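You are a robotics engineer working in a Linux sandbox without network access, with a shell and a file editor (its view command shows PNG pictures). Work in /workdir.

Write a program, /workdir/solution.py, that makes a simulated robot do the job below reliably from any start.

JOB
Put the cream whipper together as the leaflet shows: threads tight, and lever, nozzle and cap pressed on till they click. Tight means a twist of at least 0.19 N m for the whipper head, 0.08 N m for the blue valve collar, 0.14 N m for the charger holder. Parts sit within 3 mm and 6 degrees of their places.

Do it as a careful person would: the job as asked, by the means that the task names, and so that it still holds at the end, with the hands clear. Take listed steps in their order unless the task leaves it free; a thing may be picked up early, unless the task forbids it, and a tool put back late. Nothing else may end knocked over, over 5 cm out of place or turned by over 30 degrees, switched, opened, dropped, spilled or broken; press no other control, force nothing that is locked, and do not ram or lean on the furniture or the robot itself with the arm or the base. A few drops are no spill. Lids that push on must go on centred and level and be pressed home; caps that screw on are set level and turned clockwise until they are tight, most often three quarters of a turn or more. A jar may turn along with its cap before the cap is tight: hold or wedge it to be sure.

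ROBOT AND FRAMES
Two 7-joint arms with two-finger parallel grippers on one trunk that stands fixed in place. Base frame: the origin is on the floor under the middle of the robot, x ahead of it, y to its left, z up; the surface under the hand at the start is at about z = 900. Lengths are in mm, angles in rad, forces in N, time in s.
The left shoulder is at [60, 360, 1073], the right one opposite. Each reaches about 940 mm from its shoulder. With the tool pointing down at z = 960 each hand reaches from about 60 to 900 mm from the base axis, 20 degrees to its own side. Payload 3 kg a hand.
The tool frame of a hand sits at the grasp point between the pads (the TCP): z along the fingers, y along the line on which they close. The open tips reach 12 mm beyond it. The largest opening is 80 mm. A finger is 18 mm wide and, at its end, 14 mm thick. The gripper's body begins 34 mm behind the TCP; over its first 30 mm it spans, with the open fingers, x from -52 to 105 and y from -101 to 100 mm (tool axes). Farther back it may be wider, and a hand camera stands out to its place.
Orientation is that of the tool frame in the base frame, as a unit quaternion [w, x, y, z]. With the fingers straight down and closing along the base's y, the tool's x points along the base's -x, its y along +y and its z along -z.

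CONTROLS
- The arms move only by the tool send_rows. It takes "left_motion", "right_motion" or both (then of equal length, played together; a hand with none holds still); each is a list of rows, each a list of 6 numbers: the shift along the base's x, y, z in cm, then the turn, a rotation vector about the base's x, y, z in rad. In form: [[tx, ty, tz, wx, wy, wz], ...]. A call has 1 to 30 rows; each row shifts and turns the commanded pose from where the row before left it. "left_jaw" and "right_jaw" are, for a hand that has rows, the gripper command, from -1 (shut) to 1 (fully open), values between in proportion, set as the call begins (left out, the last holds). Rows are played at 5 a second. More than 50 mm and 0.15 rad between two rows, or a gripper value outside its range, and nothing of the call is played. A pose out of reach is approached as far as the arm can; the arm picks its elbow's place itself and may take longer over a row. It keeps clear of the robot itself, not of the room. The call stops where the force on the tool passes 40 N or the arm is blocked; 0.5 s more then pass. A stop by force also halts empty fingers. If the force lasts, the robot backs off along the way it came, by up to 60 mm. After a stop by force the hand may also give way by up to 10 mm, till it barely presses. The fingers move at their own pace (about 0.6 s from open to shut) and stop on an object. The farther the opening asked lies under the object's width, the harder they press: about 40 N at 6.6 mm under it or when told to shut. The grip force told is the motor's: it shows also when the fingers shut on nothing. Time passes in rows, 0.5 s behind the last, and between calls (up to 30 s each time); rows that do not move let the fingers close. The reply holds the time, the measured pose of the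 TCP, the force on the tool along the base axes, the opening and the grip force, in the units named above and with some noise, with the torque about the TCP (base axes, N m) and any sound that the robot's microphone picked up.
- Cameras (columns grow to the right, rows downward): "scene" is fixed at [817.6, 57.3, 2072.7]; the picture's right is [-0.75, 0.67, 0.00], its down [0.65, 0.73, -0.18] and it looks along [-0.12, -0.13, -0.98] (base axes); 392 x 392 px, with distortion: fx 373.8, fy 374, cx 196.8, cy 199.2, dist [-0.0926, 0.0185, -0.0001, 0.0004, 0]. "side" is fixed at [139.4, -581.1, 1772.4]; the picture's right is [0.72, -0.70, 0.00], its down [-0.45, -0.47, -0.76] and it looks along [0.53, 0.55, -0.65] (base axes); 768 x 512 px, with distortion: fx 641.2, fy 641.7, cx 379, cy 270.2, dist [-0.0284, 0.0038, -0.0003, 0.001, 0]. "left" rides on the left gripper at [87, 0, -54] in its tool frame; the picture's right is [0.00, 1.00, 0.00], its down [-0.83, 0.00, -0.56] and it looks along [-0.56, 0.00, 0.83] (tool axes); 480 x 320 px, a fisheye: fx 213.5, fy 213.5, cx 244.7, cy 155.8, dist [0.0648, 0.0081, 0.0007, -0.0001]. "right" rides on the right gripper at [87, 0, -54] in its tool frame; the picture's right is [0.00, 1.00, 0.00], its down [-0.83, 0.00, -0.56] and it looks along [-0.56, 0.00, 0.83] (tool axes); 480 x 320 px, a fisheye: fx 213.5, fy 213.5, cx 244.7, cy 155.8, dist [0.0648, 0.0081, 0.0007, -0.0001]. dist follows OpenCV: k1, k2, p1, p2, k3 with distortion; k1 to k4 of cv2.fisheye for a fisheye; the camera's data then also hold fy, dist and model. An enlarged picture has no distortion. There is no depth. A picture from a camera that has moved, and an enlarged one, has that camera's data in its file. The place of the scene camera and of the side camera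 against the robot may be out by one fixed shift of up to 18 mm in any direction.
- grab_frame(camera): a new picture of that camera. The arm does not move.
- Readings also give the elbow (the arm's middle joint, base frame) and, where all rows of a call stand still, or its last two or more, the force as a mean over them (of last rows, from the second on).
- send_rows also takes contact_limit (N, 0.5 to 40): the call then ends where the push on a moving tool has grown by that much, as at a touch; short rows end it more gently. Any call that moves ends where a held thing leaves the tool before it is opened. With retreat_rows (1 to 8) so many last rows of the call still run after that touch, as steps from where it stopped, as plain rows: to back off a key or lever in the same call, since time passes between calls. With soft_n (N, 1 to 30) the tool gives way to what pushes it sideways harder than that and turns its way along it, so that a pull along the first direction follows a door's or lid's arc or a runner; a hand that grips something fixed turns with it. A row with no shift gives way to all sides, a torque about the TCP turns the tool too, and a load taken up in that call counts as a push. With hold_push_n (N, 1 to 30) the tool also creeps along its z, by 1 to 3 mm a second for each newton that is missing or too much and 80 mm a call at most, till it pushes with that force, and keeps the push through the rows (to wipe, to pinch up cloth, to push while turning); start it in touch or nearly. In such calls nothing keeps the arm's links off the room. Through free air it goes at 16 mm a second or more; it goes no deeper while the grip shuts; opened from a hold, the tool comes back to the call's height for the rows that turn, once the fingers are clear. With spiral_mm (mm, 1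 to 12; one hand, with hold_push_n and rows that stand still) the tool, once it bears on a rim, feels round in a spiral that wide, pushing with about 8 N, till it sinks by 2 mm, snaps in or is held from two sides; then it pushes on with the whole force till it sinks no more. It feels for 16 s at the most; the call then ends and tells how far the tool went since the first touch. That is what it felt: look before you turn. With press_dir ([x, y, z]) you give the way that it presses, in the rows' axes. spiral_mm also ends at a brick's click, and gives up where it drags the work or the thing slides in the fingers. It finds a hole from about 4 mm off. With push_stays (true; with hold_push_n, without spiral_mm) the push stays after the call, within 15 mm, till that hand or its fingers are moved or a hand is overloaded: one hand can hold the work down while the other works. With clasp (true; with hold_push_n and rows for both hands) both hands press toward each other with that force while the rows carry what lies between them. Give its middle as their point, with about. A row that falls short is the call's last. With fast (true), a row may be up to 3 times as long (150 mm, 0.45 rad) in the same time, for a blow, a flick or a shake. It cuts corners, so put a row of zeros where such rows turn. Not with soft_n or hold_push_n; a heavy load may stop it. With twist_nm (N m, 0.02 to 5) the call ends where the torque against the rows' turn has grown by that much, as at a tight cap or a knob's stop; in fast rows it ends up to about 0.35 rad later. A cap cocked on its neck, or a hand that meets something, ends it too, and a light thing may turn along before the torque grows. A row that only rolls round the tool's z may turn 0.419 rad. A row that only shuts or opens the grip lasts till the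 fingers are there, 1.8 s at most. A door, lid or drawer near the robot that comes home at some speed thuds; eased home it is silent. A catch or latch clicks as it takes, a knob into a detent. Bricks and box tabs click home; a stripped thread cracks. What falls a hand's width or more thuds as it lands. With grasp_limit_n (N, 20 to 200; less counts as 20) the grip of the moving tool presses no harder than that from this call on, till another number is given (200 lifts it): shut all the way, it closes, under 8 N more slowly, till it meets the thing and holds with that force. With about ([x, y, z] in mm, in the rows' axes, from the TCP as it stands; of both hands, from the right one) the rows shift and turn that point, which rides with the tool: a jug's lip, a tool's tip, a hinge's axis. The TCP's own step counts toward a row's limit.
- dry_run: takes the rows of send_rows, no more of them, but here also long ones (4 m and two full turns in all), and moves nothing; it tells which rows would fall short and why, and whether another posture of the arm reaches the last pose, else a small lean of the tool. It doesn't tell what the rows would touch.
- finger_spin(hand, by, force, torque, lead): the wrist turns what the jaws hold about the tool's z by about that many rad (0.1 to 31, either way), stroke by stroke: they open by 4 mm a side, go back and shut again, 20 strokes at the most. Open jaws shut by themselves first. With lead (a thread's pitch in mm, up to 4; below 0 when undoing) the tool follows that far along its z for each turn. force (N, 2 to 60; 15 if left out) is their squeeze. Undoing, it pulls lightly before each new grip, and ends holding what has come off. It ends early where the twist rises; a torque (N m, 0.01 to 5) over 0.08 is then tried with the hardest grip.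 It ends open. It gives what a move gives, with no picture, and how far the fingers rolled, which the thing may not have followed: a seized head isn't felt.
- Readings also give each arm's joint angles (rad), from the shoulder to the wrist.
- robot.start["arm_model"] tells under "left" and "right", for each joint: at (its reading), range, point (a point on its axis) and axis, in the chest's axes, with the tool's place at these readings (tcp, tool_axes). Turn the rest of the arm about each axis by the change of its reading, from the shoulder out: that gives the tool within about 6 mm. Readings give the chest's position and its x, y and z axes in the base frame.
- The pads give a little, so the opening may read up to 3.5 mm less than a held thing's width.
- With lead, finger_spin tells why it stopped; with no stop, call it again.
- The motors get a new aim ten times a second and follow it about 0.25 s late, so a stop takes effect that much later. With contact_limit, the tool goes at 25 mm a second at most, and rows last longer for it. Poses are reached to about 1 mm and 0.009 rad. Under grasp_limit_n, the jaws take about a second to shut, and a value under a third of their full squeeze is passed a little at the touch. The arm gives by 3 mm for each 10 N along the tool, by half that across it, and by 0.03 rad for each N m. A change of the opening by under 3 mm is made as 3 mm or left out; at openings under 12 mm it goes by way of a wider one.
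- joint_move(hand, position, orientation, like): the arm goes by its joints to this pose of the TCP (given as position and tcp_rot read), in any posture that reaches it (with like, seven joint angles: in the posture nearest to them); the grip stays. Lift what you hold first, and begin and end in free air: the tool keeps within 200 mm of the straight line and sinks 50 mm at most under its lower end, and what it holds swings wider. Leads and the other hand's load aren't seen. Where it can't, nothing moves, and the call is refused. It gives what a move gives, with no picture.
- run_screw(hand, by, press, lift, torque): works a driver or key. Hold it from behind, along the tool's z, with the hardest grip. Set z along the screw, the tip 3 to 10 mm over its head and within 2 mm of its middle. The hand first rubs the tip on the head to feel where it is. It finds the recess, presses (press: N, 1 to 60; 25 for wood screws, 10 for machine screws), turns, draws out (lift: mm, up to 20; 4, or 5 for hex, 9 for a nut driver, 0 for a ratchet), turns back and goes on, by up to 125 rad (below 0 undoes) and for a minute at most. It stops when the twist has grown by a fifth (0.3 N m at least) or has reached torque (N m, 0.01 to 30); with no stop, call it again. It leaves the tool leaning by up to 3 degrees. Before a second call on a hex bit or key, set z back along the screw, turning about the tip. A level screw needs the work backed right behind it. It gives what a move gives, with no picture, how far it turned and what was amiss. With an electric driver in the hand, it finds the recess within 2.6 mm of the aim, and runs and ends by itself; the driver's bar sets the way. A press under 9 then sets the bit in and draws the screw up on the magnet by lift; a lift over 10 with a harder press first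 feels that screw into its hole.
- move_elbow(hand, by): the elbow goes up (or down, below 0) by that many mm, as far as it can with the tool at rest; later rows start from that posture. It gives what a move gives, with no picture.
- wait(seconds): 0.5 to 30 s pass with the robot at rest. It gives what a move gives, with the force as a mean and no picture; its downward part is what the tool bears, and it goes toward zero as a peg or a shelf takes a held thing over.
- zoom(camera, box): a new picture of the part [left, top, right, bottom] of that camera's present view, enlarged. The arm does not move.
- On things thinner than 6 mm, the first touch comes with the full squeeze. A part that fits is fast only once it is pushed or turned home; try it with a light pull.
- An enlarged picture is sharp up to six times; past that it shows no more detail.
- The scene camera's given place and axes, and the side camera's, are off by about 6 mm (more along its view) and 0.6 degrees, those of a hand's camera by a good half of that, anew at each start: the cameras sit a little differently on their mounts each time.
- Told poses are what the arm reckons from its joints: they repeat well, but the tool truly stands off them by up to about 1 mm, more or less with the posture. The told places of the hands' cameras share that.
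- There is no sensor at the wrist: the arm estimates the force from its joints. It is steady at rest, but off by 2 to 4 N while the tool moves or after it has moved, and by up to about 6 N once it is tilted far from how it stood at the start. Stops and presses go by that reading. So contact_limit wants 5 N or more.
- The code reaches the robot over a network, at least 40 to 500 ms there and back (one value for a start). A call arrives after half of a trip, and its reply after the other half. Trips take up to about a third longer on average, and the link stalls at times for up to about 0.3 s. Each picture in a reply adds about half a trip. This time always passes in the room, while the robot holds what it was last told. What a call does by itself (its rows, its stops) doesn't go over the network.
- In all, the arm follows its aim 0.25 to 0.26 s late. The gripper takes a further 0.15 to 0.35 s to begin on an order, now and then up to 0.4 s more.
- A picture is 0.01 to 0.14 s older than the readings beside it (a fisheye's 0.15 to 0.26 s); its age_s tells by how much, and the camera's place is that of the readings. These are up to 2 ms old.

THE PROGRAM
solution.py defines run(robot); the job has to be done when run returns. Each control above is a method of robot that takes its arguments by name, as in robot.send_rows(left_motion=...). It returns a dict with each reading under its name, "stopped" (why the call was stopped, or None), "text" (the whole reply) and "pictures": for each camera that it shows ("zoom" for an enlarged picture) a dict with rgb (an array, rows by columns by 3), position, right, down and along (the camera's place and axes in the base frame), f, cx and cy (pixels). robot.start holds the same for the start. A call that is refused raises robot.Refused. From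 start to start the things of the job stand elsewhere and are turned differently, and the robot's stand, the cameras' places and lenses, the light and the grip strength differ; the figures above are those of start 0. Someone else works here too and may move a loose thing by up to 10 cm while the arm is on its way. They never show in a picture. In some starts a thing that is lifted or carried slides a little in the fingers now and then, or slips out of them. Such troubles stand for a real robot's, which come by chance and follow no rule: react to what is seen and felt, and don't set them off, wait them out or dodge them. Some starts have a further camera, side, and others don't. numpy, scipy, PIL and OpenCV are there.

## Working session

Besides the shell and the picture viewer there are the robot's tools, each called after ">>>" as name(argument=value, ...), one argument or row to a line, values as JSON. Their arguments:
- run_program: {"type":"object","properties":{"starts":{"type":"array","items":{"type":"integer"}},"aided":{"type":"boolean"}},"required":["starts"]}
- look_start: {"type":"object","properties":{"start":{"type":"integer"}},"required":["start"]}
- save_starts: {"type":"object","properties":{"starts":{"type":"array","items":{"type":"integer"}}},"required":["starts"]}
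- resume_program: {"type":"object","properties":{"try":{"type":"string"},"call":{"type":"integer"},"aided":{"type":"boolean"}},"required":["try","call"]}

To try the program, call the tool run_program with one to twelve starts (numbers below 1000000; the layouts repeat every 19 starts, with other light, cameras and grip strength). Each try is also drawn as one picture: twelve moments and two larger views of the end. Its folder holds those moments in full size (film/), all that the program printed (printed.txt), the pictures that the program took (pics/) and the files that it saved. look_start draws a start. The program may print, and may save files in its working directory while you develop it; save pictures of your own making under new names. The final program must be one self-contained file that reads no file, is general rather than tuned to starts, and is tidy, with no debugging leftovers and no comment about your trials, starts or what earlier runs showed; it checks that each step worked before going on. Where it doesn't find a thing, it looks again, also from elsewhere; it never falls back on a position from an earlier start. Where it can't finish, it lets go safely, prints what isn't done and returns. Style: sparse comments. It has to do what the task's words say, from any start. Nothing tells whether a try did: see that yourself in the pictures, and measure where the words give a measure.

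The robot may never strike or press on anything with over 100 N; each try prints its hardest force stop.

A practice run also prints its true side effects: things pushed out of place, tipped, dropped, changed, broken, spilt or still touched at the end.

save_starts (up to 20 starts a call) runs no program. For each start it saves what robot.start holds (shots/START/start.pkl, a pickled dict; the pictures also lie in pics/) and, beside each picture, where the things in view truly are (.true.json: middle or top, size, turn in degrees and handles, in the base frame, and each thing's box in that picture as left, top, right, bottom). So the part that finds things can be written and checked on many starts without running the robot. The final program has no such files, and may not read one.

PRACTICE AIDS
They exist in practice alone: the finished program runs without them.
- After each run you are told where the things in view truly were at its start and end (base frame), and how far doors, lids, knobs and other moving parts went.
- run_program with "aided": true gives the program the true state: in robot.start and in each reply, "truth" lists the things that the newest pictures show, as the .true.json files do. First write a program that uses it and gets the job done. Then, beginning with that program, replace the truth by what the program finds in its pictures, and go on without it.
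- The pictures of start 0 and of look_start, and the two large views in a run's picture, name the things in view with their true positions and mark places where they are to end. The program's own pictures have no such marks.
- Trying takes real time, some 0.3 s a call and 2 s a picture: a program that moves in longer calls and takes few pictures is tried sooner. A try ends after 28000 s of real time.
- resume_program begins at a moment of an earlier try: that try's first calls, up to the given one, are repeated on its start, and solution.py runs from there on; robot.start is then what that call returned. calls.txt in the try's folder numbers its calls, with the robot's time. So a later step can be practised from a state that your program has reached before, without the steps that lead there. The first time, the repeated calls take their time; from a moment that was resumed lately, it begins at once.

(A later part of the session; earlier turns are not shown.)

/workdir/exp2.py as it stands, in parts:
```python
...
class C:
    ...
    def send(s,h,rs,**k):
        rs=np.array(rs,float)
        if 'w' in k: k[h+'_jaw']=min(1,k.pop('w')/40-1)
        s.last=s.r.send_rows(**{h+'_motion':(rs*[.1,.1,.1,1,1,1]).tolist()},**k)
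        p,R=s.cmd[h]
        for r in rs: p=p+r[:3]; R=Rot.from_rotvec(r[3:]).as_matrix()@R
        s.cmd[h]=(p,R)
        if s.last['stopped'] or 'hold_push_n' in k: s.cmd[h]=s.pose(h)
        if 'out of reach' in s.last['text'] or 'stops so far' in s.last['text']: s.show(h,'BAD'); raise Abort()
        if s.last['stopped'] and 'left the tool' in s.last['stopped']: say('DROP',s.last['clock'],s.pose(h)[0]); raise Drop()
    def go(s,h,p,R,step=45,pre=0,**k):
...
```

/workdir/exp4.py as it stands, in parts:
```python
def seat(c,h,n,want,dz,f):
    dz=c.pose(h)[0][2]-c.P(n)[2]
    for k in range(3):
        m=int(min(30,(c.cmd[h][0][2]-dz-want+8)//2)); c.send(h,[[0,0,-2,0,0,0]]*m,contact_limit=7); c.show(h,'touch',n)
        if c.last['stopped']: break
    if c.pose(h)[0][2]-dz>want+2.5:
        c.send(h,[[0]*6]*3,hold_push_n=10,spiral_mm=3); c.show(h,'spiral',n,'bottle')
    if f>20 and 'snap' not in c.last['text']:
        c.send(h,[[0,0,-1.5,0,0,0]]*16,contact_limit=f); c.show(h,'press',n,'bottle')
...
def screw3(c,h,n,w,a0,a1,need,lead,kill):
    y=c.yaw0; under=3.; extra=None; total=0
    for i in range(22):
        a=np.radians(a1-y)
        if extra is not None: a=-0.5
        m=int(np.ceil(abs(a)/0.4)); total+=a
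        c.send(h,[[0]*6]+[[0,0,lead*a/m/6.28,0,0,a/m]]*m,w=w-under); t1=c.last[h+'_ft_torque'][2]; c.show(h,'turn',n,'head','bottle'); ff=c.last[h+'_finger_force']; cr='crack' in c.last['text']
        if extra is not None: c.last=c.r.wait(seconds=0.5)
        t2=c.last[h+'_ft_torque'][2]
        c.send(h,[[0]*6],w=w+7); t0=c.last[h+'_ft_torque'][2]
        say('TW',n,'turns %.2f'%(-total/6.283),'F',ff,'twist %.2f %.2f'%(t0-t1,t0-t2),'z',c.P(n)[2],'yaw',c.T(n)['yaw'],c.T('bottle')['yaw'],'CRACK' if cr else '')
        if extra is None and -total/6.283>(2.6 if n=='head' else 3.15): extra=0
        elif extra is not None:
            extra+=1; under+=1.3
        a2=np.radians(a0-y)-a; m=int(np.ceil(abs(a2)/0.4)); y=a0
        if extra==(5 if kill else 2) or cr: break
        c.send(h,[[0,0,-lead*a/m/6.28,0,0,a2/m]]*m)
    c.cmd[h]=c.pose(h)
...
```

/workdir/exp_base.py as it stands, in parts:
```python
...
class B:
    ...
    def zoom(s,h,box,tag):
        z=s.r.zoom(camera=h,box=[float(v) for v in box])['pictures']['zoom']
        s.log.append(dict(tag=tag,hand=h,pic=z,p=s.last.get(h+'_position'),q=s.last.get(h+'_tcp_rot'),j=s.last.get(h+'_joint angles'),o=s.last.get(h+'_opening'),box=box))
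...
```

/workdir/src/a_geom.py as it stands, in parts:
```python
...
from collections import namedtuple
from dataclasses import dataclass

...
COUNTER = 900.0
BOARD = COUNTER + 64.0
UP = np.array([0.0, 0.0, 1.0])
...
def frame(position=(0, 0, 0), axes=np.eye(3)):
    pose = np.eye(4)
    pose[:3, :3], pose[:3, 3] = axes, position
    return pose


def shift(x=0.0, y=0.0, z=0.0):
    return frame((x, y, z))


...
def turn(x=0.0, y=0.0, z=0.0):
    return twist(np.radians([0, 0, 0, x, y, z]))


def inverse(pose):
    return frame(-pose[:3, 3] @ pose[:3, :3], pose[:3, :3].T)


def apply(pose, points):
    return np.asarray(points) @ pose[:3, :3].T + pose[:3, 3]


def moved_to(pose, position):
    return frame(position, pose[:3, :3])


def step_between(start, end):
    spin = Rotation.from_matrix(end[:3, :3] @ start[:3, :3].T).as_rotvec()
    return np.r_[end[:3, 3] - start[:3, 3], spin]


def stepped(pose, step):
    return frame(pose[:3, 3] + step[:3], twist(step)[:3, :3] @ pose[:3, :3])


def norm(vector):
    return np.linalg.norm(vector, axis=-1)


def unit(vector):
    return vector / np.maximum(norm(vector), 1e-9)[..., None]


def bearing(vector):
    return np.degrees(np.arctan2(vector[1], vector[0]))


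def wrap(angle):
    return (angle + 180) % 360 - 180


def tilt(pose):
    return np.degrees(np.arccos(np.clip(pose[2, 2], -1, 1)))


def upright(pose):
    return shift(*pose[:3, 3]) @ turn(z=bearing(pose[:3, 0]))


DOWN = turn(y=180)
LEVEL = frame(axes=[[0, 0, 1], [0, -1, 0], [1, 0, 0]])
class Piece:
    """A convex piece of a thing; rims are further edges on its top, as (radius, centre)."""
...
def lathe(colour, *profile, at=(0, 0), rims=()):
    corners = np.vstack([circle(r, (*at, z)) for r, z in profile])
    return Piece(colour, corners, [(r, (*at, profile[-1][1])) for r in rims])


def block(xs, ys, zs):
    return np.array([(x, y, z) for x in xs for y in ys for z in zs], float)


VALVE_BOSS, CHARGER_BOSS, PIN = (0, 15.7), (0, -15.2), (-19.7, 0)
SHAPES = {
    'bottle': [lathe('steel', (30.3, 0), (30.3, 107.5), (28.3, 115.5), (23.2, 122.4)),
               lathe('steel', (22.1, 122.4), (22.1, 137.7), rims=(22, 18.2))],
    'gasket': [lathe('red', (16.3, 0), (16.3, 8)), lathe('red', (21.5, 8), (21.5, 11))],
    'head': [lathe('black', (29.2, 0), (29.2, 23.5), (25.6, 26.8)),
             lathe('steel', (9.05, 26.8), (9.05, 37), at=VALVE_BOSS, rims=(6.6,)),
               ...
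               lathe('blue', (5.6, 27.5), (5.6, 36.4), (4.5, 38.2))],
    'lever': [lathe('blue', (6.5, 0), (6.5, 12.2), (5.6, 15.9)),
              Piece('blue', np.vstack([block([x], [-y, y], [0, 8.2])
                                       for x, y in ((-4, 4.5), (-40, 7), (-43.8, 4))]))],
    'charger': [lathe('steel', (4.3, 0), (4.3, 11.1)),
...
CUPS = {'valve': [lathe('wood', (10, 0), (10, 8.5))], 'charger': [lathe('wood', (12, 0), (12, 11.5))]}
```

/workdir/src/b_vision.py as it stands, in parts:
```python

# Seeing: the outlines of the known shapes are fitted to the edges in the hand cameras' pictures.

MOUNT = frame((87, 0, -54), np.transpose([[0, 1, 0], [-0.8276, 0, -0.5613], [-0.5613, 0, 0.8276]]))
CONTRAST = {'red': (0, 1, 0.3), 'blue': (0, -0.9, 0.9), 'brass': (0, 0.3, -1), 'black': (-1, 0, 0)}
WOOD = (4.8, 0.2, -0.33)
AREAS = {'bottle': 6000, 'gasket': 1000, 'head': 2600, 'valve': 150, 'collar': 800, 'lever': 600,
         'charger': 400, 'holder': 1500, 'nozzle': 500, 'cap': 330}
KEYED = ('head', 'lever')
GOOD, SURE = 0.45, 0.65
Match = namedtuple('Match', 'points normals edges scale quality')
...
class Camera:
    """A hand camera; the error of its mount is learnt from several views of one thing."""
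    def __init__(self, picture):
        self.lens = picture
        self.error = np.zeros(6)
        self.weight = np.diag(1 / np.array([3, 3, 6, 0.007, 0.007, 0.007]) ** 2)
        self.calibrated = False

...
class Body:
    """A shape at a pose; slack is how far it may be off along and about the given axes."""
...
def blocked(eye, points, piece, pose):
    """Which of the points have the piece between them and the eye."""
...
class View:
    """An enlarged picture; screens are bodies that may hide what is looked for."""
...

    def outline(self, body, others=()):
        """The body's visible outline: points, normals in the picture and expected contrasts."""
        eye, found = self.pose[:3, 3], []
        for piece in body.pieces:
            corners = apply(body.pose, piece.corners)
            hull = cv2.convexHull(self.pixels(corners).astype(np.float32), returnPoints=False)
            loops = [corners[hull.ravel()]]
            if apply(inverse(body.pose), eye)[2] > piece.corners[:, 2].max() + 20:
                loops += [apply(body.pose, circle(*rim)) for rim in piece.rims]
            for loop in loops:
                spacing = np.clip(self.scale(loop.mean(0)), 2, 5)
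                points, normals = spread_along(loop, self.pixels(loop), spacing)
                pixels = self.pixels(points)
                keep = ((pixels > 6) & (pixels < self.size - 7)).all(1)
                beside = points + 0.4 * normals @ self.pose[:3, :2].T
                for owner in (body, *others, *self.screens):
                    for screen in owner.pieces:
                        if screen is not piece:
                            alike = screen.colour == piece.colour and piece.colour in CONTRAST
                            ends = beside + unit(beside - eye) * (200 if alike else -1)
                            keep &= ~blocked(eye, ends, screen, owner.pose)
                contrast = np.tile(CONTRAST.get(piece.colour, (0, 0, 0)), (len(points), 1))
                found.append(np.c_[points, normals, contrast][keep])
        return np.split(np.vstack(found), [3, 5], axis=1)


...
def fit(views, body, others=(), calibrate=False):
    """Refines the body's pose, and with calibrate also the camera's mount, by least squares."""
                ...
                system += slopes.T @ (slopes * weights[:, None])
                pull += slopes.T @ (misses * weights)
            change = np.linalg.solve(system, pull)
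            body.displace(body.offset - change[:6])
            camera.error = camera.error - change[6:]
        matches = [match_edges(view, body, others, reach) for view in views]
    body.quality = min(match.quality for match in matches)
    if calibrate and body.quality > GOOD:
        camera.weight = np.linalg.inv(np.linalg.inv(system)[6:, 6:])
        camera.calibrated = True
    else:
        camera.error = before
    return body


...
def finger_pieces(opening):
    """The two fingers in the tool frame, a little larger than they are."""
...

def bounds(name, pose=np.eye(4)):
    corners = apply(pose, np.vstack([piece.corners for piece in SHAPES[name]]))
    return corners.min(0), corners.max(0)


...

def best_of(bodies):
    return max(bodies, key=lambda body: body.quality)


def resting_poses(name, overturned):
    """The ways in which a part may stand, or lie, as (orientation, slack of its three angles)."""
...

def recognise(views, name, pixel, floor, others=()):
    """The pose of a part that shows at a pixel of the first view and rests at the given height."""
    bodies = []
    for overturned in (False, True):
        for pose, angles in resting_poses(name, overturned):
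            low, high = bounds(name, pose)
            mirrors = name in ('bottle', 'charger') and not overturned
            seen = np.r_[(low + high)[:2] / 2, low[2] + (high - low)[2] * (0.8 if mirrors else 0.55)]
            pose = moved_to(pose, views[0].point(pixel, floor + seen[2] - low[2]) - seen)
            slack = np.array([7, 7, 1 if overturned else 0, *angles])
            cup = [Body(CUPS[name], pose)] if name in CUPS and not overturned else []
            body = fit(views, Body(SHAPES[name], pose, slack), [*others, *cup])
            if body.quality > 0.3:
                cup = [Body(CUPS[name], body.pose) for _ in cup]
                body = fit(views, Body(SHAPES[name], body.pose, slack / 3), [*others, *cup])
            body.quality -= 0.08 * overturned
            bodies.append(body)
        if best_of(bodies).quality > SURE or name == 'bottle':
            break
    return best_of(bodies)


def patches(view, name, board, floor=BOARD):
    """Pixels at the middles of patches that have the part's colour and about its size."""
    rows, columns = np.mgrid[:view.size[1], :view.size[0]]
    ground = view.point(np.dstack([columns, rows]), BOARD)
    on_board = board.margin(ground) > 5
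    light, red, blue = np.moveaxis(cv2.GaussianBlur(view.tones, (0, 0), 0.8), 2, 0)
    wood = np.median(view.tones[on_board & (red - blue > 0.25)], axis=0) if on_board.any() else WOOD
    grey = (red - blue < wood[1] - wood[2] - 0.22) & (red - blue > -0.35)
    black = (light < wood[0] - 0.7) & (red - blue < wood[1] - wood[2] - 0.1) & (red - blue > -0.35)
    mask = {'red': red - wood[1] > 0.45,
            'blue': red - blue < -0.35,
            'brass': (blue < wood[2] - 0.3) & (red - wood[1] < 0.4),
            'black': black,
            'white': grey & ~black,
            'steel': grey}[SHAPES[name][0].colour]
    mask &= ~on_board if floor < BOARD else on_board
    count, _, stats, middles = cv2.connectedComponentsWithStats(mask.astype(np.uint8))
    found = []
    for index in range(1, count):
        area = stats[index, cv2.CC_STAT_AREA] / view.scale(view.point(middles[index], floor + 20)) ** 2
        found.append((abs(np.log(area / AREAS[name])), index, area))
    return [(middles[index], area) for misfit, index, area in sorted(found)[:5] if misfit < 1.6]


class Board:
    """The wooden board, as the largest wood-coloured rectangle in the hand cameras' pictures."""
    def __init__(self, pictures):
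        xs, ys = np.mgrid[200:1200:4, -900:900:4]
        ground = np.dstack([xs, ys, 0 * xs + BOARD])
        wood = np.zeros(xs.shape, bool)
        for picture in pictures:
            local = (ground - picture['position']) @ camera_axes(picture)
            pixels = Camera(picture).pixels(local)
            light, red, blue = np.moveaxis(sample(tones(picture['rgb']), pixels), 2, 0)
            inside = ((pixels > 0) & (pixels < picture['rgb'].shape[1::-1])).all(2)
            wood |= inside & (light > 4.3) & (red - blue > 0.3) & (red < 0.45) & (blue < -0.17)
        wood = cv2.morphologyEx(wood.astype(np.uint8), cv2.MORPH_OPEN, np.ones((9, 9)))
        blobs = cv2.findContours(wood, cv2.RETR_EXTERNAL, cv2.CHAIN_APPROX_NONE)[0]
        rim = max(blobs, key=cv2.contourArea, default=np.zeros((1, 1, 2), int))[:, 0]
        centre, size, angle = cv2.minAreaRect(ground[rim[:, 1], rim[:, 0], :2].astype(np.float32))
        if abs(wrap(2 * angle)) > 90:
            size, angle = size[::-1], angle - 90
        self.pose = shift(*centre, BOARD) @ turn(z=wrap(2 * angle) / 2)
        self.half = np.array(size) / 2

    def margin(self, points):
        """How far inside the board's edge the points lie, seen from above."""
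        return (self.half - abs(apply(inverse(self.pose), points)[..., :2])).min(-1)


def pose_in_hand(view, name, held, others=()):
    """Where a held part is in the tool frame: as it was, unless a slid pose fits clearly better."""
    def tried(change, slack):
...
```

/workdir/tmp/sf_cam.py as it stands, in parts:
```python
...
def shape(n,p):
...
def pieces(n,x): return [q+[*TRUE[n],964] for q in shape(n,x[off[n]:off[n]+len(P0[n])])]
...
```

```bash
cd /workdir && python - <<'E'
import re
s=open('src/a_geom.py').read()
s=s.replace("""    'lever': [lathe('blue', (6.5, 0), (6.5, 12.2), (5.6, 15.9)),
              Piece('blue', np.vstack([block([x], [-y, y], [0, 8.2])
                                       for x, y in ((-4, 4.5), (-40, 7), (-43.8, 4))]))],""",
"""    'lever': [lathe('blue', (6.55, 0), (6.55, 12.3), (5.6, 16)),
              Piece('blue', np.vstack([block([x], [-y, y], [0.6, 8.2]) for x, y in
                                       ((-4, 5.05), (-39.9, 7.1), (-42.3, 5.8), (-43.7, 3.4))]))],""")
s+='''
# seat: the part's final place from the bottle's foot; rest: how far above it the part rests unfastened;
# entered: how far above it the part is past the rim; pinch: where it is gripped; width: its width there.
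Part = namedtuple('Part', 'seat rest entered pinch width')
PARTS = {
    'gasket': Part((0, 0, 130), 0, 7.5, (0, 0, 9), 43),
    'head': Part((0, 0, 123), 8, 11.3, (0, 0, 15), 58.4),
    'valve': Part((*VALVE_BOSS, 148), 0, 7, (0, 0, 21), 12),
    'collar': Part((*VALVE_BOSS, 149.5), 4.5, 7.5, (0, 0, 20), 25),
    'lever': Part((*PIN, 149.5), 0.5, 5, (-6, 0, 8), 13),
    'charger': Part((*CHARGER_BOSS, 148), 0, 6, (0, 0, 46), 18),
    'holder': Part((*CHARGER_BOSS, 149.5), 4.5, 7.5, (0, 0, 52), 26.6),
    'nozzle': Part((*VALVE_BOSS, 177.5), 2.5, 6, (0, 0, 19), 19),
    'cap': Part((*VALVE_BOSS, 213), 2, 5, (0, 0, 8), 19),
}
# pitch in mm, tight in N m, and the grip (N) at which the fingers slip before the thread could strip.
Thread = namedtuple('Thread', 'turns pitch tight grip')
THREADS = {'head': Thread(2.5, 3, 0.19, 26), 'collar': Thread(3, 1.5, 0.08, 28),
           'holder': Thread(3, 1.5, 0.14, 36)}
PUSH_FITS = ('lever', 'nozzle', 'cap')
KEYED = ('head', 'lever')


def placed(pieces, pose):
    return [Piece(piece.colour, apply(pose, piece.corners), [(r, apply(pose, at)) for r, at in piece.rims])
            for piece in pieces]


def cloud(pieces, pose=np.eye(4)):
    """Points all over the surface of the pieces."""
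    lines = [np.linspace(piece.corners, np.roll(piece.corners, 40, 0), 3, endpoint=False) for piece in pieces]
    return apply(pose, np.hstack(lines).reshape(-1, 3))


def bounds(pieces, pose=np.eye(4)):
    points = cloud(pieces, pose)
    return points.min(0), points.max(0)
'''
open('src/a_geom.py','w').write(s)

s=open('src/b_vision.py').read()
s=s.replace("KEYED = ('head', 'lever')\n","")
s=s.replace("""AREAS = {'bottle': 6000, 'gasket': 1000, 'head': 2600, 'valve': 150, 'collar': 800, 'lever': 600,
         'charger': 400, 'holder': 1500, 'nozzle': 500, 'cap': 330}""",
"""AREAS = {'gasket': 1050, 'collar': 650, 'lever': 550, 'holder': 1300, 'head': 1900, 'cap': 300,
         'bottle': 6300, 'valve': 160, 'nozzle': 450, 'charger': 330}""")
s=s.replace("""        camera.weight = np.linalg.inv(np.linalg.inv(system)[6:, 6:])""",
"""        camera.weight = np.linalg.inv(np.linalg.inv(system)[6:, 6:] + np.diag(MOUNT_SLACK / 12) ** 2)""")
s=s.replace("self.weight = np.diag(1 / np.array([3, 3, 6, 0.007, 0.007, 0.007]) ** 2)","self.weight = np.diag(MOUNT_SLACK ** -2)")
s=s.replace("CONTRAST = {","MOUNT_SLACK = np.array([3, 3, 6, 0.007, 0.007, 0.007])\nCONTRAST = {",1)
a=s.index("def bounds(name"); b=s.index("def best_of"); s=s[:a]+s[b:]
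a=s.index("def recognise("); b=s.index("def patches(")
s=s[:a]+'''def recognise(view, name, pixel, floor, overturned, others):
    """The best fit of a part that shows at the pixel and rests at the height of the floor."""
    bodies = []
    for pose, angles in resting_poses(name, overturned):
        low, high = bounds(SHAPES[name], pose)
        mirrors_wood = name in ('bottle', 'charger') and not overturned
        seen = low + (high - low) * (0.5, 0.5, 0.8 if mirrors_wood else 0.55)
        body = Body(SHAPES[name], moved_to(pose, view.point(pixel, floor + seen[2] - low[2]) - seen))
        for share in (1, 0.4):
            cup = [Body(CUPS[name], body.pose)] if name in CUPS and not overturned else []
            slack = share * np.array([7, 7, 3, *angles])
            body = fit([view], Body(body.pieces, body.pose, slack), others + cup)
            if body.quality < 0.25:
                break
        lowest = min(cloud(body.pieces, body.pose), key=lambda point: point[2])
        landed = shift(*view.point(view.pixels(lowest), floor) - lowest) @ body.pose
        bodies.append(Body(body.pieces, landed, (5, 5, int(overturned), *angles), quality=body.quality))
    return best_of(bodies)


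'''+s[b:]
s=s.replace("""def patches(view, name, board, floor=BOARD):""","def patches(view, name, board, floor):")
s=s.replace("""        found.append((abs(np.log(area / AREAS[name])), index, area))
    return [(middles[index], area) for misfit, index, area in sorted(found)[:5] if misfit < 1.6]""",
"""        found.append((abs(np.log(area / AREAS[name])), index))
    return [middles[index] for misfit, index in sorted(found)[:6] if misfit < 1.3]""")
s=s.replace("""    def outline(self, body, others=()):""","""    def shows_any(self, pixel, bodies):
        \"\"\"Whether the pixel lies on one of the bodies or screens.\"\"\"
        far = self.point(pixel + block((-3, 0, 3), (-3, 0, 3), [0])[:, :2], COUNTER)
        return any(blocked(self.pose[:3, 3], far, piece, body.pose).any()
                   for body in (*bodies, *self.screens) for piece in body.pieces)

    def outline(self, body, others=()):""")
s=s.replace("""        return (self.half - abs(apply(inverse(self.pose), points)[..., :2])).min(-1)
""","""        return (self.half - abs(apply(inverse(self.pose), points)[..., :2])).min(-1)

    def floor(self, points):
        return np.where(self.margin(points) > -10, BOARD, COUNTER)
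""")
open('src/b_vision.py','w').write(s)
E
cat > src/c_arm.py <<'E'


# Moving.

REACH = 705
SIDE_POSTURE = [0.7, 0.1, 0.1, 2.35, -2.2, 1.1, -0.55]
STILL = np.zeros(6)


class Setback(Exception):
    """Something went wrong that another attempt may put right."""


def hand_boxes(opening):
    """Boxes, as (low, high) in the tool frame, round the body, camera, wrist and fingers."""
    boxes = [((-52, -101, -140), (40, 101, -34)), ((40, -30, -100), (105, 30, -34)),
             ((-60, -60, -260), (60, 60, -140))]
    for half_width, thickness, back, front in ((9, 14, -10, 12), (11, 28, -34, -10)):
        for near in (opening / 2, -opening / 2 - thickness):
            boxes.append(((-half_width, near, back), (half_width, near + thickness, front)))
    return np.array(boxes, float)


def box_points(boxes, spacing=20):
    return np.vstack([block(*(np.linspace(a, b, int((b - a) / spacing) + 2) for a, b in zip(*box)))
                      for box in boxes])


def clearance(pose, boxes, points):
    local = apply(inverse(pose), points)[:, None]
    return np.maximum(boxes[:, 0] - local, local - boxes[:, 1]).max(2).min(initial=100)


def hand_yaw(pose):
    return wrap(bearing(pose[:3, 1]) - 90)


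def lean(pose):
    return 180 - tilt(pose)


def pointing_down(position, yaw=0.0):
    return shift(*position) @ turn(z=yaw) @ DOWN


def at_height(pose, height):
    return moved_to(pose, (*pose[:2, 3], height))


class Arm:
    """One arm; load names the part in its fingers, and held is that part's pose in the tool frame."""

    def __init__(self, robot, name):
        self.robot, self.name, self.reply = robot, name, robot.start
        self.side = 1 if name == 'left' else -1
        self.shoulder = np.array([60.0, 360.0 * self.side, 1073.0])
        self.park = pointing_down((430, 400 * self.side, 1260))
        self.camera = Camera(robot.start['pictures'][name])
        self.load, self.held, self.clicked = None, np.eye(4), False

    def reading(self, key):
        return self.reply[f'{self.name}_{key}']

    @property
    def pose(self):
        w, x, y, z = self.reading('tcp_rot')
        return frame(self.reading('position'), Rotation.from_quat([x, y, z, w]).as_matrix())

    @property
    def foot(self):
        return (self.pose @ self.held)[:3, 3]

    def holds(self, name):
        if name == 'gasket':
            return self.reading('finger_force') > 0.8
        return self.reading('finger_force') > 3 and abs(self.reading('opening') + 1 - PARTS[name].width) < 4

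    def stretch(self, pose):
        """The distance from the shoulder to the wrist with the tool at this pose."""
        shoulder = apply(inverse(pose), self.shoulder)
        return np.hypot(shoulder[2] + 207, norm(shoulder[:2]) - 88)

    def within_reach(self, pose):
        while self.stretch(pose) > REACH:
            pose = shift(*3 * unit(self.shoulder[:2] - pose[:2, 3])) @ pose
        return pose

    def easy_yaw(self, position):
        """The yaw at which the last joint is in the middle of its range."""
        return bearing(position - self.shoulder) - 45 * self.side

    def roll_of(self, pose):
        return wrap(hand_yaw(pose) - self.easy_yaw(pose[:3, 3]))

    def reaches(self, *poses):
        return all(self.stretch(pose) <= REACH and abs(self.roll_of(pose)) < 152 - lean(pose) / 2
                   for pose in poses)

    def play(self, steps, jaw=None, **options):
        """Sends steps (mm and rad) as rows; returns why they were stopped, if they were."""
        options[f'{self.name}_motion'] = (np.array(steps) / np.repeat([10, 1], 3)).tolist()
        if jaw is not None:
            options[f'{self.name}_jaw'] = min(jaw / 40 - 1, 1)
        self.reply = self.robot.send_rows(**options)
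        self.clicked |= any(line.startswith('heard') and ('snap' in line or 'click' in line)
                            for line in self.reply['text'].splitlines())
        if self.load and not self.holds(self.load):
            self.load = None
            raise Setback('it slipped out of the fingers')
        return self.reply['stopped']

    def go(self, *poses, pace=45, **options):
        """Moves through the poses, by pace mm a row; returns whether a touch ended the move."""
        path = []
        for start, end in zip([self.pose, *poses], poses):
            step = step_between(start, end)
            count = int(max(norm(step[:3]) / pace, norm(step[3:]) / 0.12)) + 1
            path += [stepped(start, step * (index + 1) / count) for index in range(count)]
        for _ in range(len(path) // 29 + 4):
            batch = path[:29]
            steps = [step_between(*pair) for pair in zip([self.pose, *batch], batch)]
            stopped = self.play([*steps, STILL], **options)
            if stopped and 'left the tool' in stopped:
                self.play([STILL, STILL])
                path = path[np.argmin([norm(step_between(self.pose, pose)) for pose in batch]):]
            elif stopped and 'contact_limit' in options:
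                return True
            elif stopped or norm(self.pose[:3, 3] - batch[-1][:3, 3]) > 15:
                raise Setback(f'the {self.name} arm fell short ({stopped})')
            else:
                path = path[29:]
            if not path:
                return False
        raise Setback(f'the {self.name} arm keeps being stopped')

    def travel(self, target, height, **options):
        """Goes to the target by way of the given height, rolling the way that the wrist allows."""
        start, end = (self.within_reach(at_height(pose, max(height, pose[2, 3]))) for pose in (self.pose, target))
        way = [start, end, target]
        if abs(self.roll_of(start) - self.roll_of(end)) > 120:
            half = (start[:3, 3] + end[:3, 3]) / 2
            yaw = self.easy_yaw(half) + (self.roll_of(start) + self.roll_of(end)) / 2
            way.insert(1, self.within_reach(pointing_down(half, yaw)))
        self.go(*way, pace=30 if self.load else 42, **options)

    def grip(self, opening, **options):
        self.play([STILL], jaw=opening, **options)

    def release(self, opening):
        self.load = None
        self.grip(opening)

    def roll(self, angle, jaw, pitch=0.0, **options):
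        """Sets the jaws, then turns about the vertical, following a thread of the given pitch."""
        count = int(abs(angle) / 23) + 1
        step = np.array([0, 0, pitch * angle / 360, 0, 0, np.radians(angle)]) / count
        self.play([STILL] + [step] * count, jaw=jaw, **options)

    def press(self, force, travel):
        """Pushes down by stages until a click, the force or the travel is reached, then eases off."""
        start, idle, pushed = self.pose[2, 3], self.reading('force')[2], 0
        while (not self.clicked and pushed < 24 and start - self.pose[2, 3] < travel
               and self.reading('force')[2] - idle < force):
            if self.play([(0, 0, -1, 0, 0, 0)] * 2):
                return
            pushed += 2
        self.play([(0, 0, pushed - (start - self.pose[2, 3]), 0, 0, 0)])

    def change_posture(self, pose, like):
        x, y, z, w = Rotation.from_matrix(pose[:3, :3]).as_quat().tolist()
        self.reply = self.robot.joint_move(hand=self.name, position=pose[:3, 3].tolist(),
                                           orientation=[w, x, y, z], like=list(like))

    def view(self, box):
        picture = self.robot.zoom(camera=self.name, box=[float(edge) for edge in box])['pictures']['zoom']
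        view = View(picture, self.camera, self.reading('position'))
        view.screens = [Body(finger_pieces(self.reading('opening')), view.tool)]
        return view

    def look(self, points, margin=12):
        """An enlarged picture of the points, with a margin (mm) round them."""
        local = apply(inverse(self.pose @ MOUNT), points)
        pixels = self.camera.pixels(local)
        half = np.ptp(pixels, axis=0).max() / 2 + margin * self.camera.lens['f'] / norm(local).mean()
        half = np.clip(half, 39, 130)
        size = np.array(self.camera.lens['rgb'].shape[1::-1])
        centre = np.clip((pixels.min(0) + pixels.max(0)) / 2, half, size - half)
        return self.view([*centre - half, *centre + half])
E
cat > src/d_job.py <<'E'


# The job.

HOLD_HEIGHT = BOARD + 55
WIDE_BOX = (95, 5, 395, 205)
BOTTLE_BOX = np.array([((-55, -31, -29), (200, 31, 33))])


def hold_pose(position):
    return moved_to(LEVEL, (position[0] - 2, position[1], HOLD_HEIGHT))


def grasps(name, body, floor):
    """Tool poses that pinch the part across its axis, with a cost that is least for the plain grasp."""
    axis, pinch = body.pose[:3, 2], apply(body.pose, PARTS[name].pinch)
    if name == 'lever':
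        yaws = bearing(body.pose[:3, 0]) + np.array([0, 180])
    else:
        yaws = bearing(axis) + np.array([0, 180]) if tilt(body.pose) > 12 else range(0, 360, 15)
    for yaw in yaws:
        for slant in range(-42, 43, 6):
            tool = pointing_down(pinch, yaw) @ turn(y=slant) @ shift(z=-6)
            tips = apply(tool, block((-9, 9), [0], [12]))[:, 2].min()
            skew = np.degrees(np.arccos(np.clip(-tool[:3, 2] @ axis, -1, 1)))
            if skew < 68:
                yield 4 * skew + abs(wrap(yaw)) / 5, shift(z=max(floor + 2 - tips, 0)) @ tool


class Job:
    """Keeps track of the whipper and of the loose parts while the arms fit one part after another."""

    def __init__(self, robot):
        self.robot = robot
        self.arms = [Arm(robot, 'left'), Arm(robot, 'right')]
        self.board = Board([robot.start['pictures'][arm.name] for arm in self.arms])
        self.loose, self.cups, self.done = {}, [], []
        self.whipper = None
        self.worker, self.holder = self.arms[0], None

    def seat(self, name):
        return self.whipper.pose @ shift(*PARTS[name].seat)

    def bodies(self, but=None):
        loose = [body for name, body in self.loose.items() if name != but]
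        return loose + [self.whipper] * bool(self.whipper)

    def clutter(self, but=None):
        bodies = [body for name, body in self.loose.items() if name != but] + self.cups
        return np.vstack([np.zeros((0, 3))] + [cloud(body.pieces, body.pose)[::3] for body in bodies])

    def station(self, position):
        """Points on the whipper and on the hand that holds it, were the bottle at this position."""
        whipper = cloud(self.whipper.pieces, moved_to(self.whipper.pose, position))
        return np.r_[whipper[::3], apply(hold_pose(position), box_points(hand_boxes(60)))]

    def safe_height(self, arm):
        """A height of the tool at which it and its load pass over everything."""
        top = bounds(self.whipper.pieces, self.whipper.pose)[1][2] if self.whipper else 0
        hang = bounds(SHAPES[arm.load], arm.held)[1][2] + 25 if arm.load else 30
        return max(top, HOLD_HEIGHT + 105) + hang

    # Finding things.

    def scan(self, arm, spot, names, yaw=0.0, floors=(BOARD,)):
        """Looks down at the area round the spot and notes those of the named parts that it finds."""
        height = max(BOARD + 246, self.safe_height(arm))
        arm.travel(arm.within_reach(pointing_down((*spot[:2], height), yaw) @ shift(x=60)), height, jaw=80)
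        wide, views = arm.view(WIDE_BOX), {}
        for floor, overturned in [(floor, overturned) for floor in floors for overturned in (False, True)]:
            for name in [name for name in AREAS if name in names and name not in self.loose]:
                found = []
                for pixel in patches(wide, name, self.board, floor):
                    if wide.shows_any(pixel, self.bodies()) or overturned and len(names) > 1:
                        continue
                    point = wide.point(pixel, floor)
                    key = tuple(pixel // 20)
                    if key not in views:
                        views[key] = arm.look([point], 130 if name == 'bottle' else 95)
                    view = views[key]
                    found.append(recognise(view, name, view.pixels(point), floor, overturned,
                                           self.bodies() + self.cups))
                if found and best_of(found).quality > (GOOD if name in ('bottle', 'head', 'charger') else SURE):
                    self.loose[name] = best_of(found)

    def survey(self, names):
        """Searches the board, and then from other sides also the counter round it, for the parts."""
        self.let_go()
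        for ahead, yaw in ((0, 0), (-150, 0), (0, 60), (100, -30)):
            for arm, offsets in zip(self.arms, ((0.6,), (0, -0.6))):
                for offset in offsets:
                    if any(name not in self.loose for name in names):
                        spot = apply(self.board.pose, (ahead, offset * self.board.half[1], 0))
                        self.scan(arm, spot, names, -yaw * arm.side, (BOARD, COUNTER)[:1 + bool(ahead)])
                self.withdraw(arm)
            if names[0] in self.loose:
                return
        raise Setback(f'the {names[0]} is nowhere to be seen')

    def find(self, name, near):
        """Looks for a part that has gone astray: where it was last, on the whipper, then everywhere."""
        if near is not None:
            self.scan(self.worker, near, [name], floors=(BOARD, COUNTER))
            if name not in self.loose and norm(near - self.seat(name)[:3, 3] - 80 * UP) < 130:
                body = self.on_seat(name, self.inspect(self.worker, learn=False))
                if body.quality > GOOD:
                    self.loose[name] = body
        if name not in self.loose:
            self.survey([name])

    def on_seat(self, name, views):
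        """The best fit of the part where it would rest on the whipper."""
        pose = self.seat(name) @ shift(z=PARTS[name].rest + 2)
        bodies = [Body(SHAPES[name], pose @ spin, (2, 2, 4, 3, 3, angles[2]))
                  for spin, angles in resting_poses(name, False)]
        return best_of([fit(views, body, [self.whipper]) for body in bodies])

    def views_from_above(self, arm, body):
        """Two pictures of the body, with the hand turned a quarter between them."""
        over = np.array([*body.pose[:2, 3], self.safe_height(arm)])
        poses = [arm.within_reach(pointing_down(over, yaw - 15 * arm.side)) for yaw in (-50, 50)]
        views = []
        for pose in sorted(poses, key=lambda pose: abs(arm.roll_of(pose) - arm.roll_of(arm.pose))):
            arm.travel(pose, over[2], jaw=80)
            points = cloud(body.pieces, body.pose)
            views.append(arm.look(points[points[:, 2] > points[:, 2].max() - 110], 20))
        return views

    def inspect(self, arm, learn=True):
        """Measures where the whipper stands and how its head is turned."""
        views = self.views_from_above(arm, self.whipper)
        slack = (3, 3, 0, 0, 0, 4) if self.holder else (6, 6, 0, 0, 0, 4)
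        body = fit(views, Body(self.whipper.pieces, self.whipper.pose, slack), calibrate=learn)
        self.whipper.quality = body.quality
        if learn and body.quality > FAIR:
            self.whipper.pose = body.pose
        return views

    # Holding the bottle.

    def withdraw(self, arm):
        if norm(step_between(arm.pose, arm.park)) > 10:
            arm.travel(arm.park, self.safe_height(arm))

    def let_go(self):
        arm, self.holder = self.holder, None
        if arm:
            arm.release(80)
            back = at_height(arm.pose, max(arm.pose[2, 3], HOLD_HEIGHT + 2)) @ shift(z=-70)
            arm.go(back, pace=20)
            arm.go(shift(-80, 60 * arm.side) @ at_height(back, BOARD + 186))
            arm.change_posture(arm.park, self.robot.start[f'{arm.name}_joint angles'])

    def take_hold(self, arm):
        """Grips the bottle from the robot's side, low enough to leave its top free."""
        if self.holder is arm:
            return
        self.let_go()
        for other in self.arms:
            if other is not arm:
                self.withdraw(other)
        self.inspect(arm)
        if self.whipper.quality < FAIR:
            self.find_whipper(arm)
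        hold = hold_pose(self.whipper.pose[:3, 3])
        ready = at_height(hold, BOARD + 186) @ shift(z=-150)
        arm.travel(pointing_down(ready[:3, 3] + (0, 100 * arm.side, 100)), self.safe_height(arm))
        arm.change_posture(ready, SIDE_POSTURE)
        self.holder = arm
        arm.go(hold @ shift(z=-70), jaw=80)
        if not arm.go(hold, pace=5, contact_limit=10):
            arm.grip(0, grasp_limit_n=200)
        if abs(arm.reading('opening') - 59) > 4:
            self.let_go()
            raise Setback('the hand missed the bottle')
        self.whipper.quality = 0

    def find_whipper(self, arm):
        """Looks round the place where the whipper stood."""
        self.scan(arm, self.whipper.pose[:3, 3], [])
        wide, offsets = arm.view(WIDE_BOX), np.arange(-100, 101, 25)
        tries = [Body(self.whipper.pieces, shift(*offset) @ self.whipper.pose, (10, 10, 0, 0, 0, 20))
                 for offset in block(offsets, offsets, [0]) if norm(offset) < 115]
        self.whipper.pose = best_of([fit([wide], body) for body in tries]).pose
        self.inspect(arm)
        if self.whipper.quality < FAIR:
            raise Setback('the bottle is not where it stood')

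    def spots(self):
        """The bottle's place, and those along the board's near edge to which it can be slid freely."""
        here, clutter = self.whipper.pose[:3, 3], self.clutter()
        boxes = np.r_[hand_boxes(60), BOTTLE_BOX]
        least = min(clearance(hold_pose(here), boxes, clutter) - 1, 10)
        along = np.arange(100 - self.board.half[1], self.board.half[1] - 100, 15)
        edge = apply(self.board.pose, block([55 - self.board.half[0]], along, [0]))
        return [here] + [spot for spot in edge if self.holder.stretch(hold_pose(spot)) < REACH - 80
                         and all(clearance(hold_pose(point), boxes, clutter) > least
                                 for point in np.linspace(here, spot, int(norm(spot - here) / 15) + 2))]

    def workable(self, spot, name):
        """Whether the working hand reaches over the whipper with the part, were the bottle at the spot."""
        height = self.safe_height(self.holder) + PARTS[name].pinch[2] + 5
        return self.worker.stretch(pointing_down((*spot[:2], height))) < REACH - 25

    def slide_bottle(self, spot):
        arm, way = self.holder, spot - self.whipper.pose[:3, 3]
        if norm(way) > 1:
            start = at_height(moved_to(LEVEL, arm.pose[:3, 3]), HOLD_HEIGHT)
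            end = shift(*way[:2]) @ start
            arm.go(shift(z=3) @ start, shift(z=3) @ end, end, pace=20)
            arm.grip(65)
            arm.grip(0)
            self.whipper.pose, self.whipper.quality = shift(*way[:2]) @ self.whipper.pose, 0

    # Picking up.

    def possible_grasps(self, arm, name):
        body, boxes = self.loose[name], hand_boxes(PARTS[name].width + 16)
        outline, clutter = box_points(boxes[:3], 40), self.clutter(but=name)
        found = []
        for cost, tool in grasps(name, body, self.board.floor(body.pose[:3, 3])):
            hand = apply(tool, outline)
            if arm.reaches(tool, tool @ shift(z=-40)) and (hand[:, 2] > self.board.floor(hand) + 3).all():
                room = clearance(tool, boxes, clutter)
                if room > 1:
                    found.append((cost + 10 * max(5 - room, 0), tool))
        return found

    def plan_pick(self, name):
        """Chooses a hand and a grasp, and has the other hand hold the bottle where it leaves room."""
        across = self.loose[name].pose[1, 3] - self.whipper.pose[1, 3]
        for arm, other in sorted([self.arms, self.arms[::-1]],
                                 key=lambda pair: -pair[0].side * across - 120 * (pair[1] is self.holder)):
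            options = self.possible_grasps(arm, name)
            if options:
                break
        else:
            raise Setback('no hand can grip it where it is')
        self.take_hold(other)
        self.worker = arm
        here, boxes = self.whipper.pose[:3, 3], hand_boxes(PARTS[name].width + 16)
        station = self.station(here)
        spots = [(min(norm(spot - here), 20 + norm(spot - here) / 10) + 40 * (not self.workable(spot, name)), spot)
                 for spot in self.spots()]
        plans = [(cost + effort, tool, spot) for cost, tool in options for effort, spot in spots]
        for _, tool, spot in sorted(plans, key=lambda plan: plan[0]):
            way_in = (tool, tool @ shift(z=-40), shift(z=80) @ tool @ shift(z=-40))
            if all(clearance(pose, boxes, station + spot - here) > 10 for pose in way_in):
                self.slide_bottle(spot)
                return tool
        raise Setback('there is no room to grip it')

    def pick(self, name):
        tool = self.plan_pick(name)
        arm, seen = self.worker, self.loose[name]
        if self.whipper.quality < FAIR and self.workable(self.whipper.pose[:3, 3], name):
            self.inspect(arm)
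        views = [] if arm.camera.calibrated else self.views_from_above(arm, seen)
        arm.travel(tool @ shift(z=-40), self.safe_height(arm), jaw=PARTS[name].width + 16)
        views.append(arm.look(cloud(seen.pieces, seen.pose), 18))
        body = fit(views, Body(seen.pieces, seen.pose, seen.slack), self.bodies(but=name) + self.cups,
                   calibrate=len(views) > 1)
        if body.quality < FAIR:
            raise Setback('it is no longer where it was seen')
        self.loose[name] = body
        options = [pose for _, pose in grasps(name, body, self.board.floor(body.pose[:3, 3]))]
        self.close_on(name, min(options, key=lambda pose: norm(step_between(tool, pose)[3:])))
        arm.go(arm.pose @ shift(z=-25), pace=12)

    def close_on(self, name, tool):
        arm, pose = self.worker, self.loose[name].pose
        arm.go(tool @ shift(z=-28))
        arm.go(tool @ shift(z=-6), pace=5, contact_limit=9)
        arm.go(tool, pace=3, contact_limit=8)
        if norm(arm.pose[:3, 3] - tool[:3, 3]) > 4:
            raise Setback('the fingers met something on the way to it')
        arm.grip(27 if name == 'gasket' else 0, grasp_limit_n=200)
        if not arm.holds(name):
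            raise Setback('the fingers did not get it')
        held = inverse(moved_to(tool, arm.pose[:3, 3])) @ pose
        arm.load, arm.held = name, shift(y=-apply(held, PARTS[name].pinch)[1]) @ held

    # Fitting.

    def placement(self, name, held):
        """The tool's pose, from the seat, at which the held part is home and the hand has most room."""
        arm, seat, part = self.worker, self.seat(name), PARTS[name]
        station, boxes = self.station(self.whipper.pose[:3, 3]), hand_boxes(part.width + 7)
        options = []
        for spin in [0] if name == 'lever' else range(0, 360, 15):
            tool = shift(z=part.entered) @ seat @ turn(z=spin) @ inverse(held)
            room = clearance(tool, boxes, station)
            if room > -1 and arm.reaches(at_height(tool, self.safe_height(arm))):
                inward = -tool[:2, 2] @ unit(tool[:2, 3] - arm.shoulder[:2])
                options.append((abs(hand_yaw(tool)) / 30 - min(room, 8) + 6 * inward, spin))
        if not options:
            raise Setback('the hand has no room to set it on')
        return turn(z=min(options)[1]) @ inverse(held)

    def bring(self, name):
        """Carries the part over its seat and looks at both; returns the tool's pose for setting it on."""
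        arm, here = self.worker, self.whipper.pose[:3, 3]
        if not self.workable(here, name):
            arm.travel(arm.within_reach(at_height(arm.pose, self.safe_height(arm))), 0)
            spots = sorted(self.spots(), key=lambda spot: norm(spot - here))
            self.slide_bottle(next((spot for spot in spots if self.workable(spot, name)), here))
        for _ in range(3):
            placement = self.placement(name, arm.held)
            height = self.safe_height(arm)
            arm.travel(at_height(self.seat(name) @ placement, height), height)
            view = arm.look(cloud(SHAPES[name], arm.pose @ shift(z=8) @ arm.held), 18)
            held, _ = pose_in_hand(view, name, arm.held, [self.whipper])
            if held is arm.held:
                break
            arm.held = held
        load = Body(SHAPES[name], view.tool @ arm.held)
        points = cloud(self.whipper.pieces, self.whipper.pose)
        slack = (1, 1, 0, 0, 0, 0.3) if self.whipper.quality > FAIR else (2, 2, 0, 0, 0, 1)
        view = arm.look(points[points[:, 2] > BOARD + 105])
        body = fit([view], Body(self.whipper.pieces, self.whipper.pose, slack), [load])
        if body.quality > FAIR:
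            self.whipper.pose = body.pose
        return self.seat(name) @ placement

    def lower(self, name, home):
        """Lowers the part until it bears, feeling for the way in if it is on a rim; whether it got in."""
        arm, part = self.worker, PARTS[name]

        def entered():
            return arm.foot[2] - self.seat(name)[2, 3] < part.entered

        def touch(target, force):
            return arm.go(at_height(target, home[2, 3] - 8), pace=2, contact_limit=force)

        above = shift(z=part.entered + 10) @ home
        bears = arm.pose[2, 3] > above[2, 3] and arm.go(above, pace=4, contact_limit=8) or touch(home, 7)
        if bears and not entered():
            bears = touch(arm.pose, 10)
        if bears and not entered():
            arm.play([STILL] * 3, hold_push_n=10, spiral_mm=3, press_dir=[0, 0, -1])
        return bears and entered()

    def screw(self, name):
        """Runs the part down in a light grip, then turns on in a firm one; returns the twist felt."""
        arm, part, thread = self.worker, PARTS[name], THREADS[name]
        centre = np.array([*arm.foot[:2], self.seat(name)[2, 3] + part.rest + part.pinch[2] + 5])
        middle, sweep = (0, 90) if name == 'head' else (arm.easy_yaw(centre) + 20 * arm.side, 220)
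        loose = part.width + 7
        arm.release(loose)
        arm.go(pointing_down(centre, hand_yaw(arm.pose)), pace=5)
        start = pointing_down(centre, middle + sweep / 2)
        arm.roll(arm.roll_of(start) - arm.roll_of(arm.pose), loose)
        for _ in range(int(np.ceil((thread.turns + 0.25) * 360 / sweep))):
            arm.roll(-sweep, part.width - 3, thread.pitch)
            arm.roll(sweep, loose, thread.pitch)
        arm.roll(15 - sweep / 2, loose)
        twists = []
        while len(twists) < 2 or len(twists) < 4 and max(twists) < thread.tight:
            arm.roll(-30, 0, grasp_limit_n=thread.grip)
            gripping = arm.reading('ft_torque')[2]
            arm.grip(loose)
            twists.append(gripping - arm.reading('ft_torque')[2])
            arm.roll(30, loose)
        return max(twists)

    def probe(self, name):
        """Touches the top of the released part; returns how far it stands above its place."""
        arm, part = self.worker, PARTS[name]
        top = bounds(SHAPES[name])[1][2]
        tool = self.seat(name) @ self.placement(name, inverse(pointing_down((part.pinch[0], 0, top + 12))))
        arm.go(shift(z=max(tool[2, 3] + 18 - arm.pose[2, 3], 20)) @ arm.pose, pace=15)
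        arm.travel(shift(z=18) @ tool, self.safe_height(arm))
        arm.grip(22 if name == 'gasket' else 0)
        arm.go(shift(z=-8) @ tool, pace=2, contact_limit=7)
        if name in PUSH_FITS and not arm.clicked and abs(arm.pose[2, 3] - tool[2, 3]) < part.entered:
            arm.press(30, 8)
        excess = arm.pose[2, 3] - tool[2, 3]
        arm.go(shift(z=20) @ arm.pose, pace=10)
        return excess

    def fasten(self, name):
        arm, note = self.worker, 'in place'
        if name in THREADS:
            note = f'screwed on, twist {self.screw(name):.2f} N m'
        elif name in PUSH_FITS:
            arm.press(24, PARTS[name].rest + 5)
            note = 'clicked on'
        arm.release(PARTS[name].width + (7 if name == 'lever' else 12))
        excess = self.probe(name)
        if abs(excess) > 2.5:
            raise Setback(f'its top is {excess:+.0f} mm from its place')
        if name in PUSH_FITS and not arm.clicked:
            raise Setback('it did not click')
        print(f'{name}: {note} ({excess:+.1f} mm)')

    def attempt(self, name):
        body, seat, part = self.loose[name], self.seat(name), PARTS[name]
        arm = self.worker
        if self.holder and norm(body.pose[:3, 3] - seat[:3, 3]) < part.entered and tilt(body.pose) < 8:
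            if name in THREADS:
                self.loose[name].pose = moved_to(upright(body.pose), (*seat[:2, 3], body.pose[2, 3]))
                tool = pointing_down(apply(body.pose, part.pinch) + 6 * UP)
                arm.travel(tool @ shift(z=-40), self.safe_height(arm) + part.pinch[2], jaw=part.width + 12)
                self.close_on(name, tool)
        else:
            self.pick(name)
            self.worker.clicked = False
            self.origin = self.loose.pop(name).pose
            if not any(self.lower(name, self.bring(name)) for _ in range(3)):
                raise Setback('it does not go onto its seat')
        self.loose.pop(name, None)
        self.fasten(name)

    def put_back(self):
        """Sets a part that is still in the hand down where it came from, and lifts the hand clear."""
        arm = self.worker
        if arm.load:
            tool = self.origin @ inverse(arm.held)
            arm.travel(tool @ shift(z=-25), self.safe_height(arm))
            arm.go(tool @ shift(z=3), pace=3, contact_limit=7)
        if arm is not self.holder:
            arm.release(arm.reading('opening') + 14)
            arm.go(arm.within_reach(arm.pose @ shift(z=-25)), pace=12)

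    def face_lever_away(self):
        """Turns the whole whipper until the lever's pin points away from the holding hand."""
        arm = self.worker
        remaining = (bearing(self.whipper.pose[:3, 0]) - 180) % 360
        if abs(wrap(remaining)) > 20:
            tool = pointing_down(apply(self.seat('head'), (0, 0, 26)), 45)
            arm.travel(tool, self.safe_height(arm), jaw=72)
            self.holder.grip(64)
            strokes = int(remaining / 90) + 1
            for _ in range(strokes):
                arm.roll(-remaining / strokes, 54)
                arm.roll(remaining / strokes, 68)
            self.holder.grip(0)
            self.read_head()

    def read_head(self):
        """Finds out which way the head has come to face."""
        views = self.views_from_above(self.worker, self.whipper)
        tries = [Body(self.whipper.pieces, self.whipper.pose @ spin, (1.5, 1.5, 0, *angles))
                 for spin, angles in resting_poses('head', False)]
        self.whipper = best_of([fit(views, body) for body in tries])

    def add(self, name):
        """Fits one part, trying again after setbacks; returns whether it is on."""
        near = None
        for _ in range(8):
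            try:
                if name not in self.loose:
                    self.find(name, near)
                self.attempt(name)
                break
            except (Setback, self.robot.Refused) as trouble:
                print(f'{name}: {trouble}')
                near = self.worker.pose[:3, 3]
                self.loose.pop(name, None)
                with suppress(Setback):
                    self.put_back()
        else:
            return False
        self.whipper.pieces = self.whipper.pieces + placed(SHAPES[name], shift(*PARTS[name].seat))
        self.done.append(name)
        if name == 'head':
            self.read_head()
            self.face_lever_away()
        else:
            self.inspect(self.worker)
        return True

    def assemble(self):
        self.survey(list(SHAPES))
        self.whipper = self.loose.pop('bottle')
        self.cups = [Body(CUPS[name], self.loose[name].pose) for name in CUPS if name in self.loose]
        for name in PARTS:
            if not self.add(name):
                break

    def stand_clear(self):
        with suppress(Setback, self.robot.Refused):
            if self.worker.load:
                self.put_back()
            if self.worker is not self.holder:
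                self.withdraw(self.worker)
        with suppress(Setback, self.robot.Refused):
            self.let_go()


def run(robot):
    job = Job(robot)
    try:
        job.assemble()
    except (Setback, robot.Refused) as trouble:
        print(f'Stopped: {trouble}.')
    job.stand_clear()
    missing = [name for name in PARTS if name not in job.done]
    print(f'Not fitted: {", ".join(missing)}.' if missing else 'The whipper is assembled.')
E
sed -i 's/^from dataclasses import dataclass/from contextlib import suppress\nfrom dataclasses import dataclass/' src/a_geom.py
sed -i 's/^GOOD, SURE = 0.45, 0.65/FAIR, GOOD, SURE = 0.3, 0.4, 0.6/' src/b_vision.py
```

```text
(no output)
```

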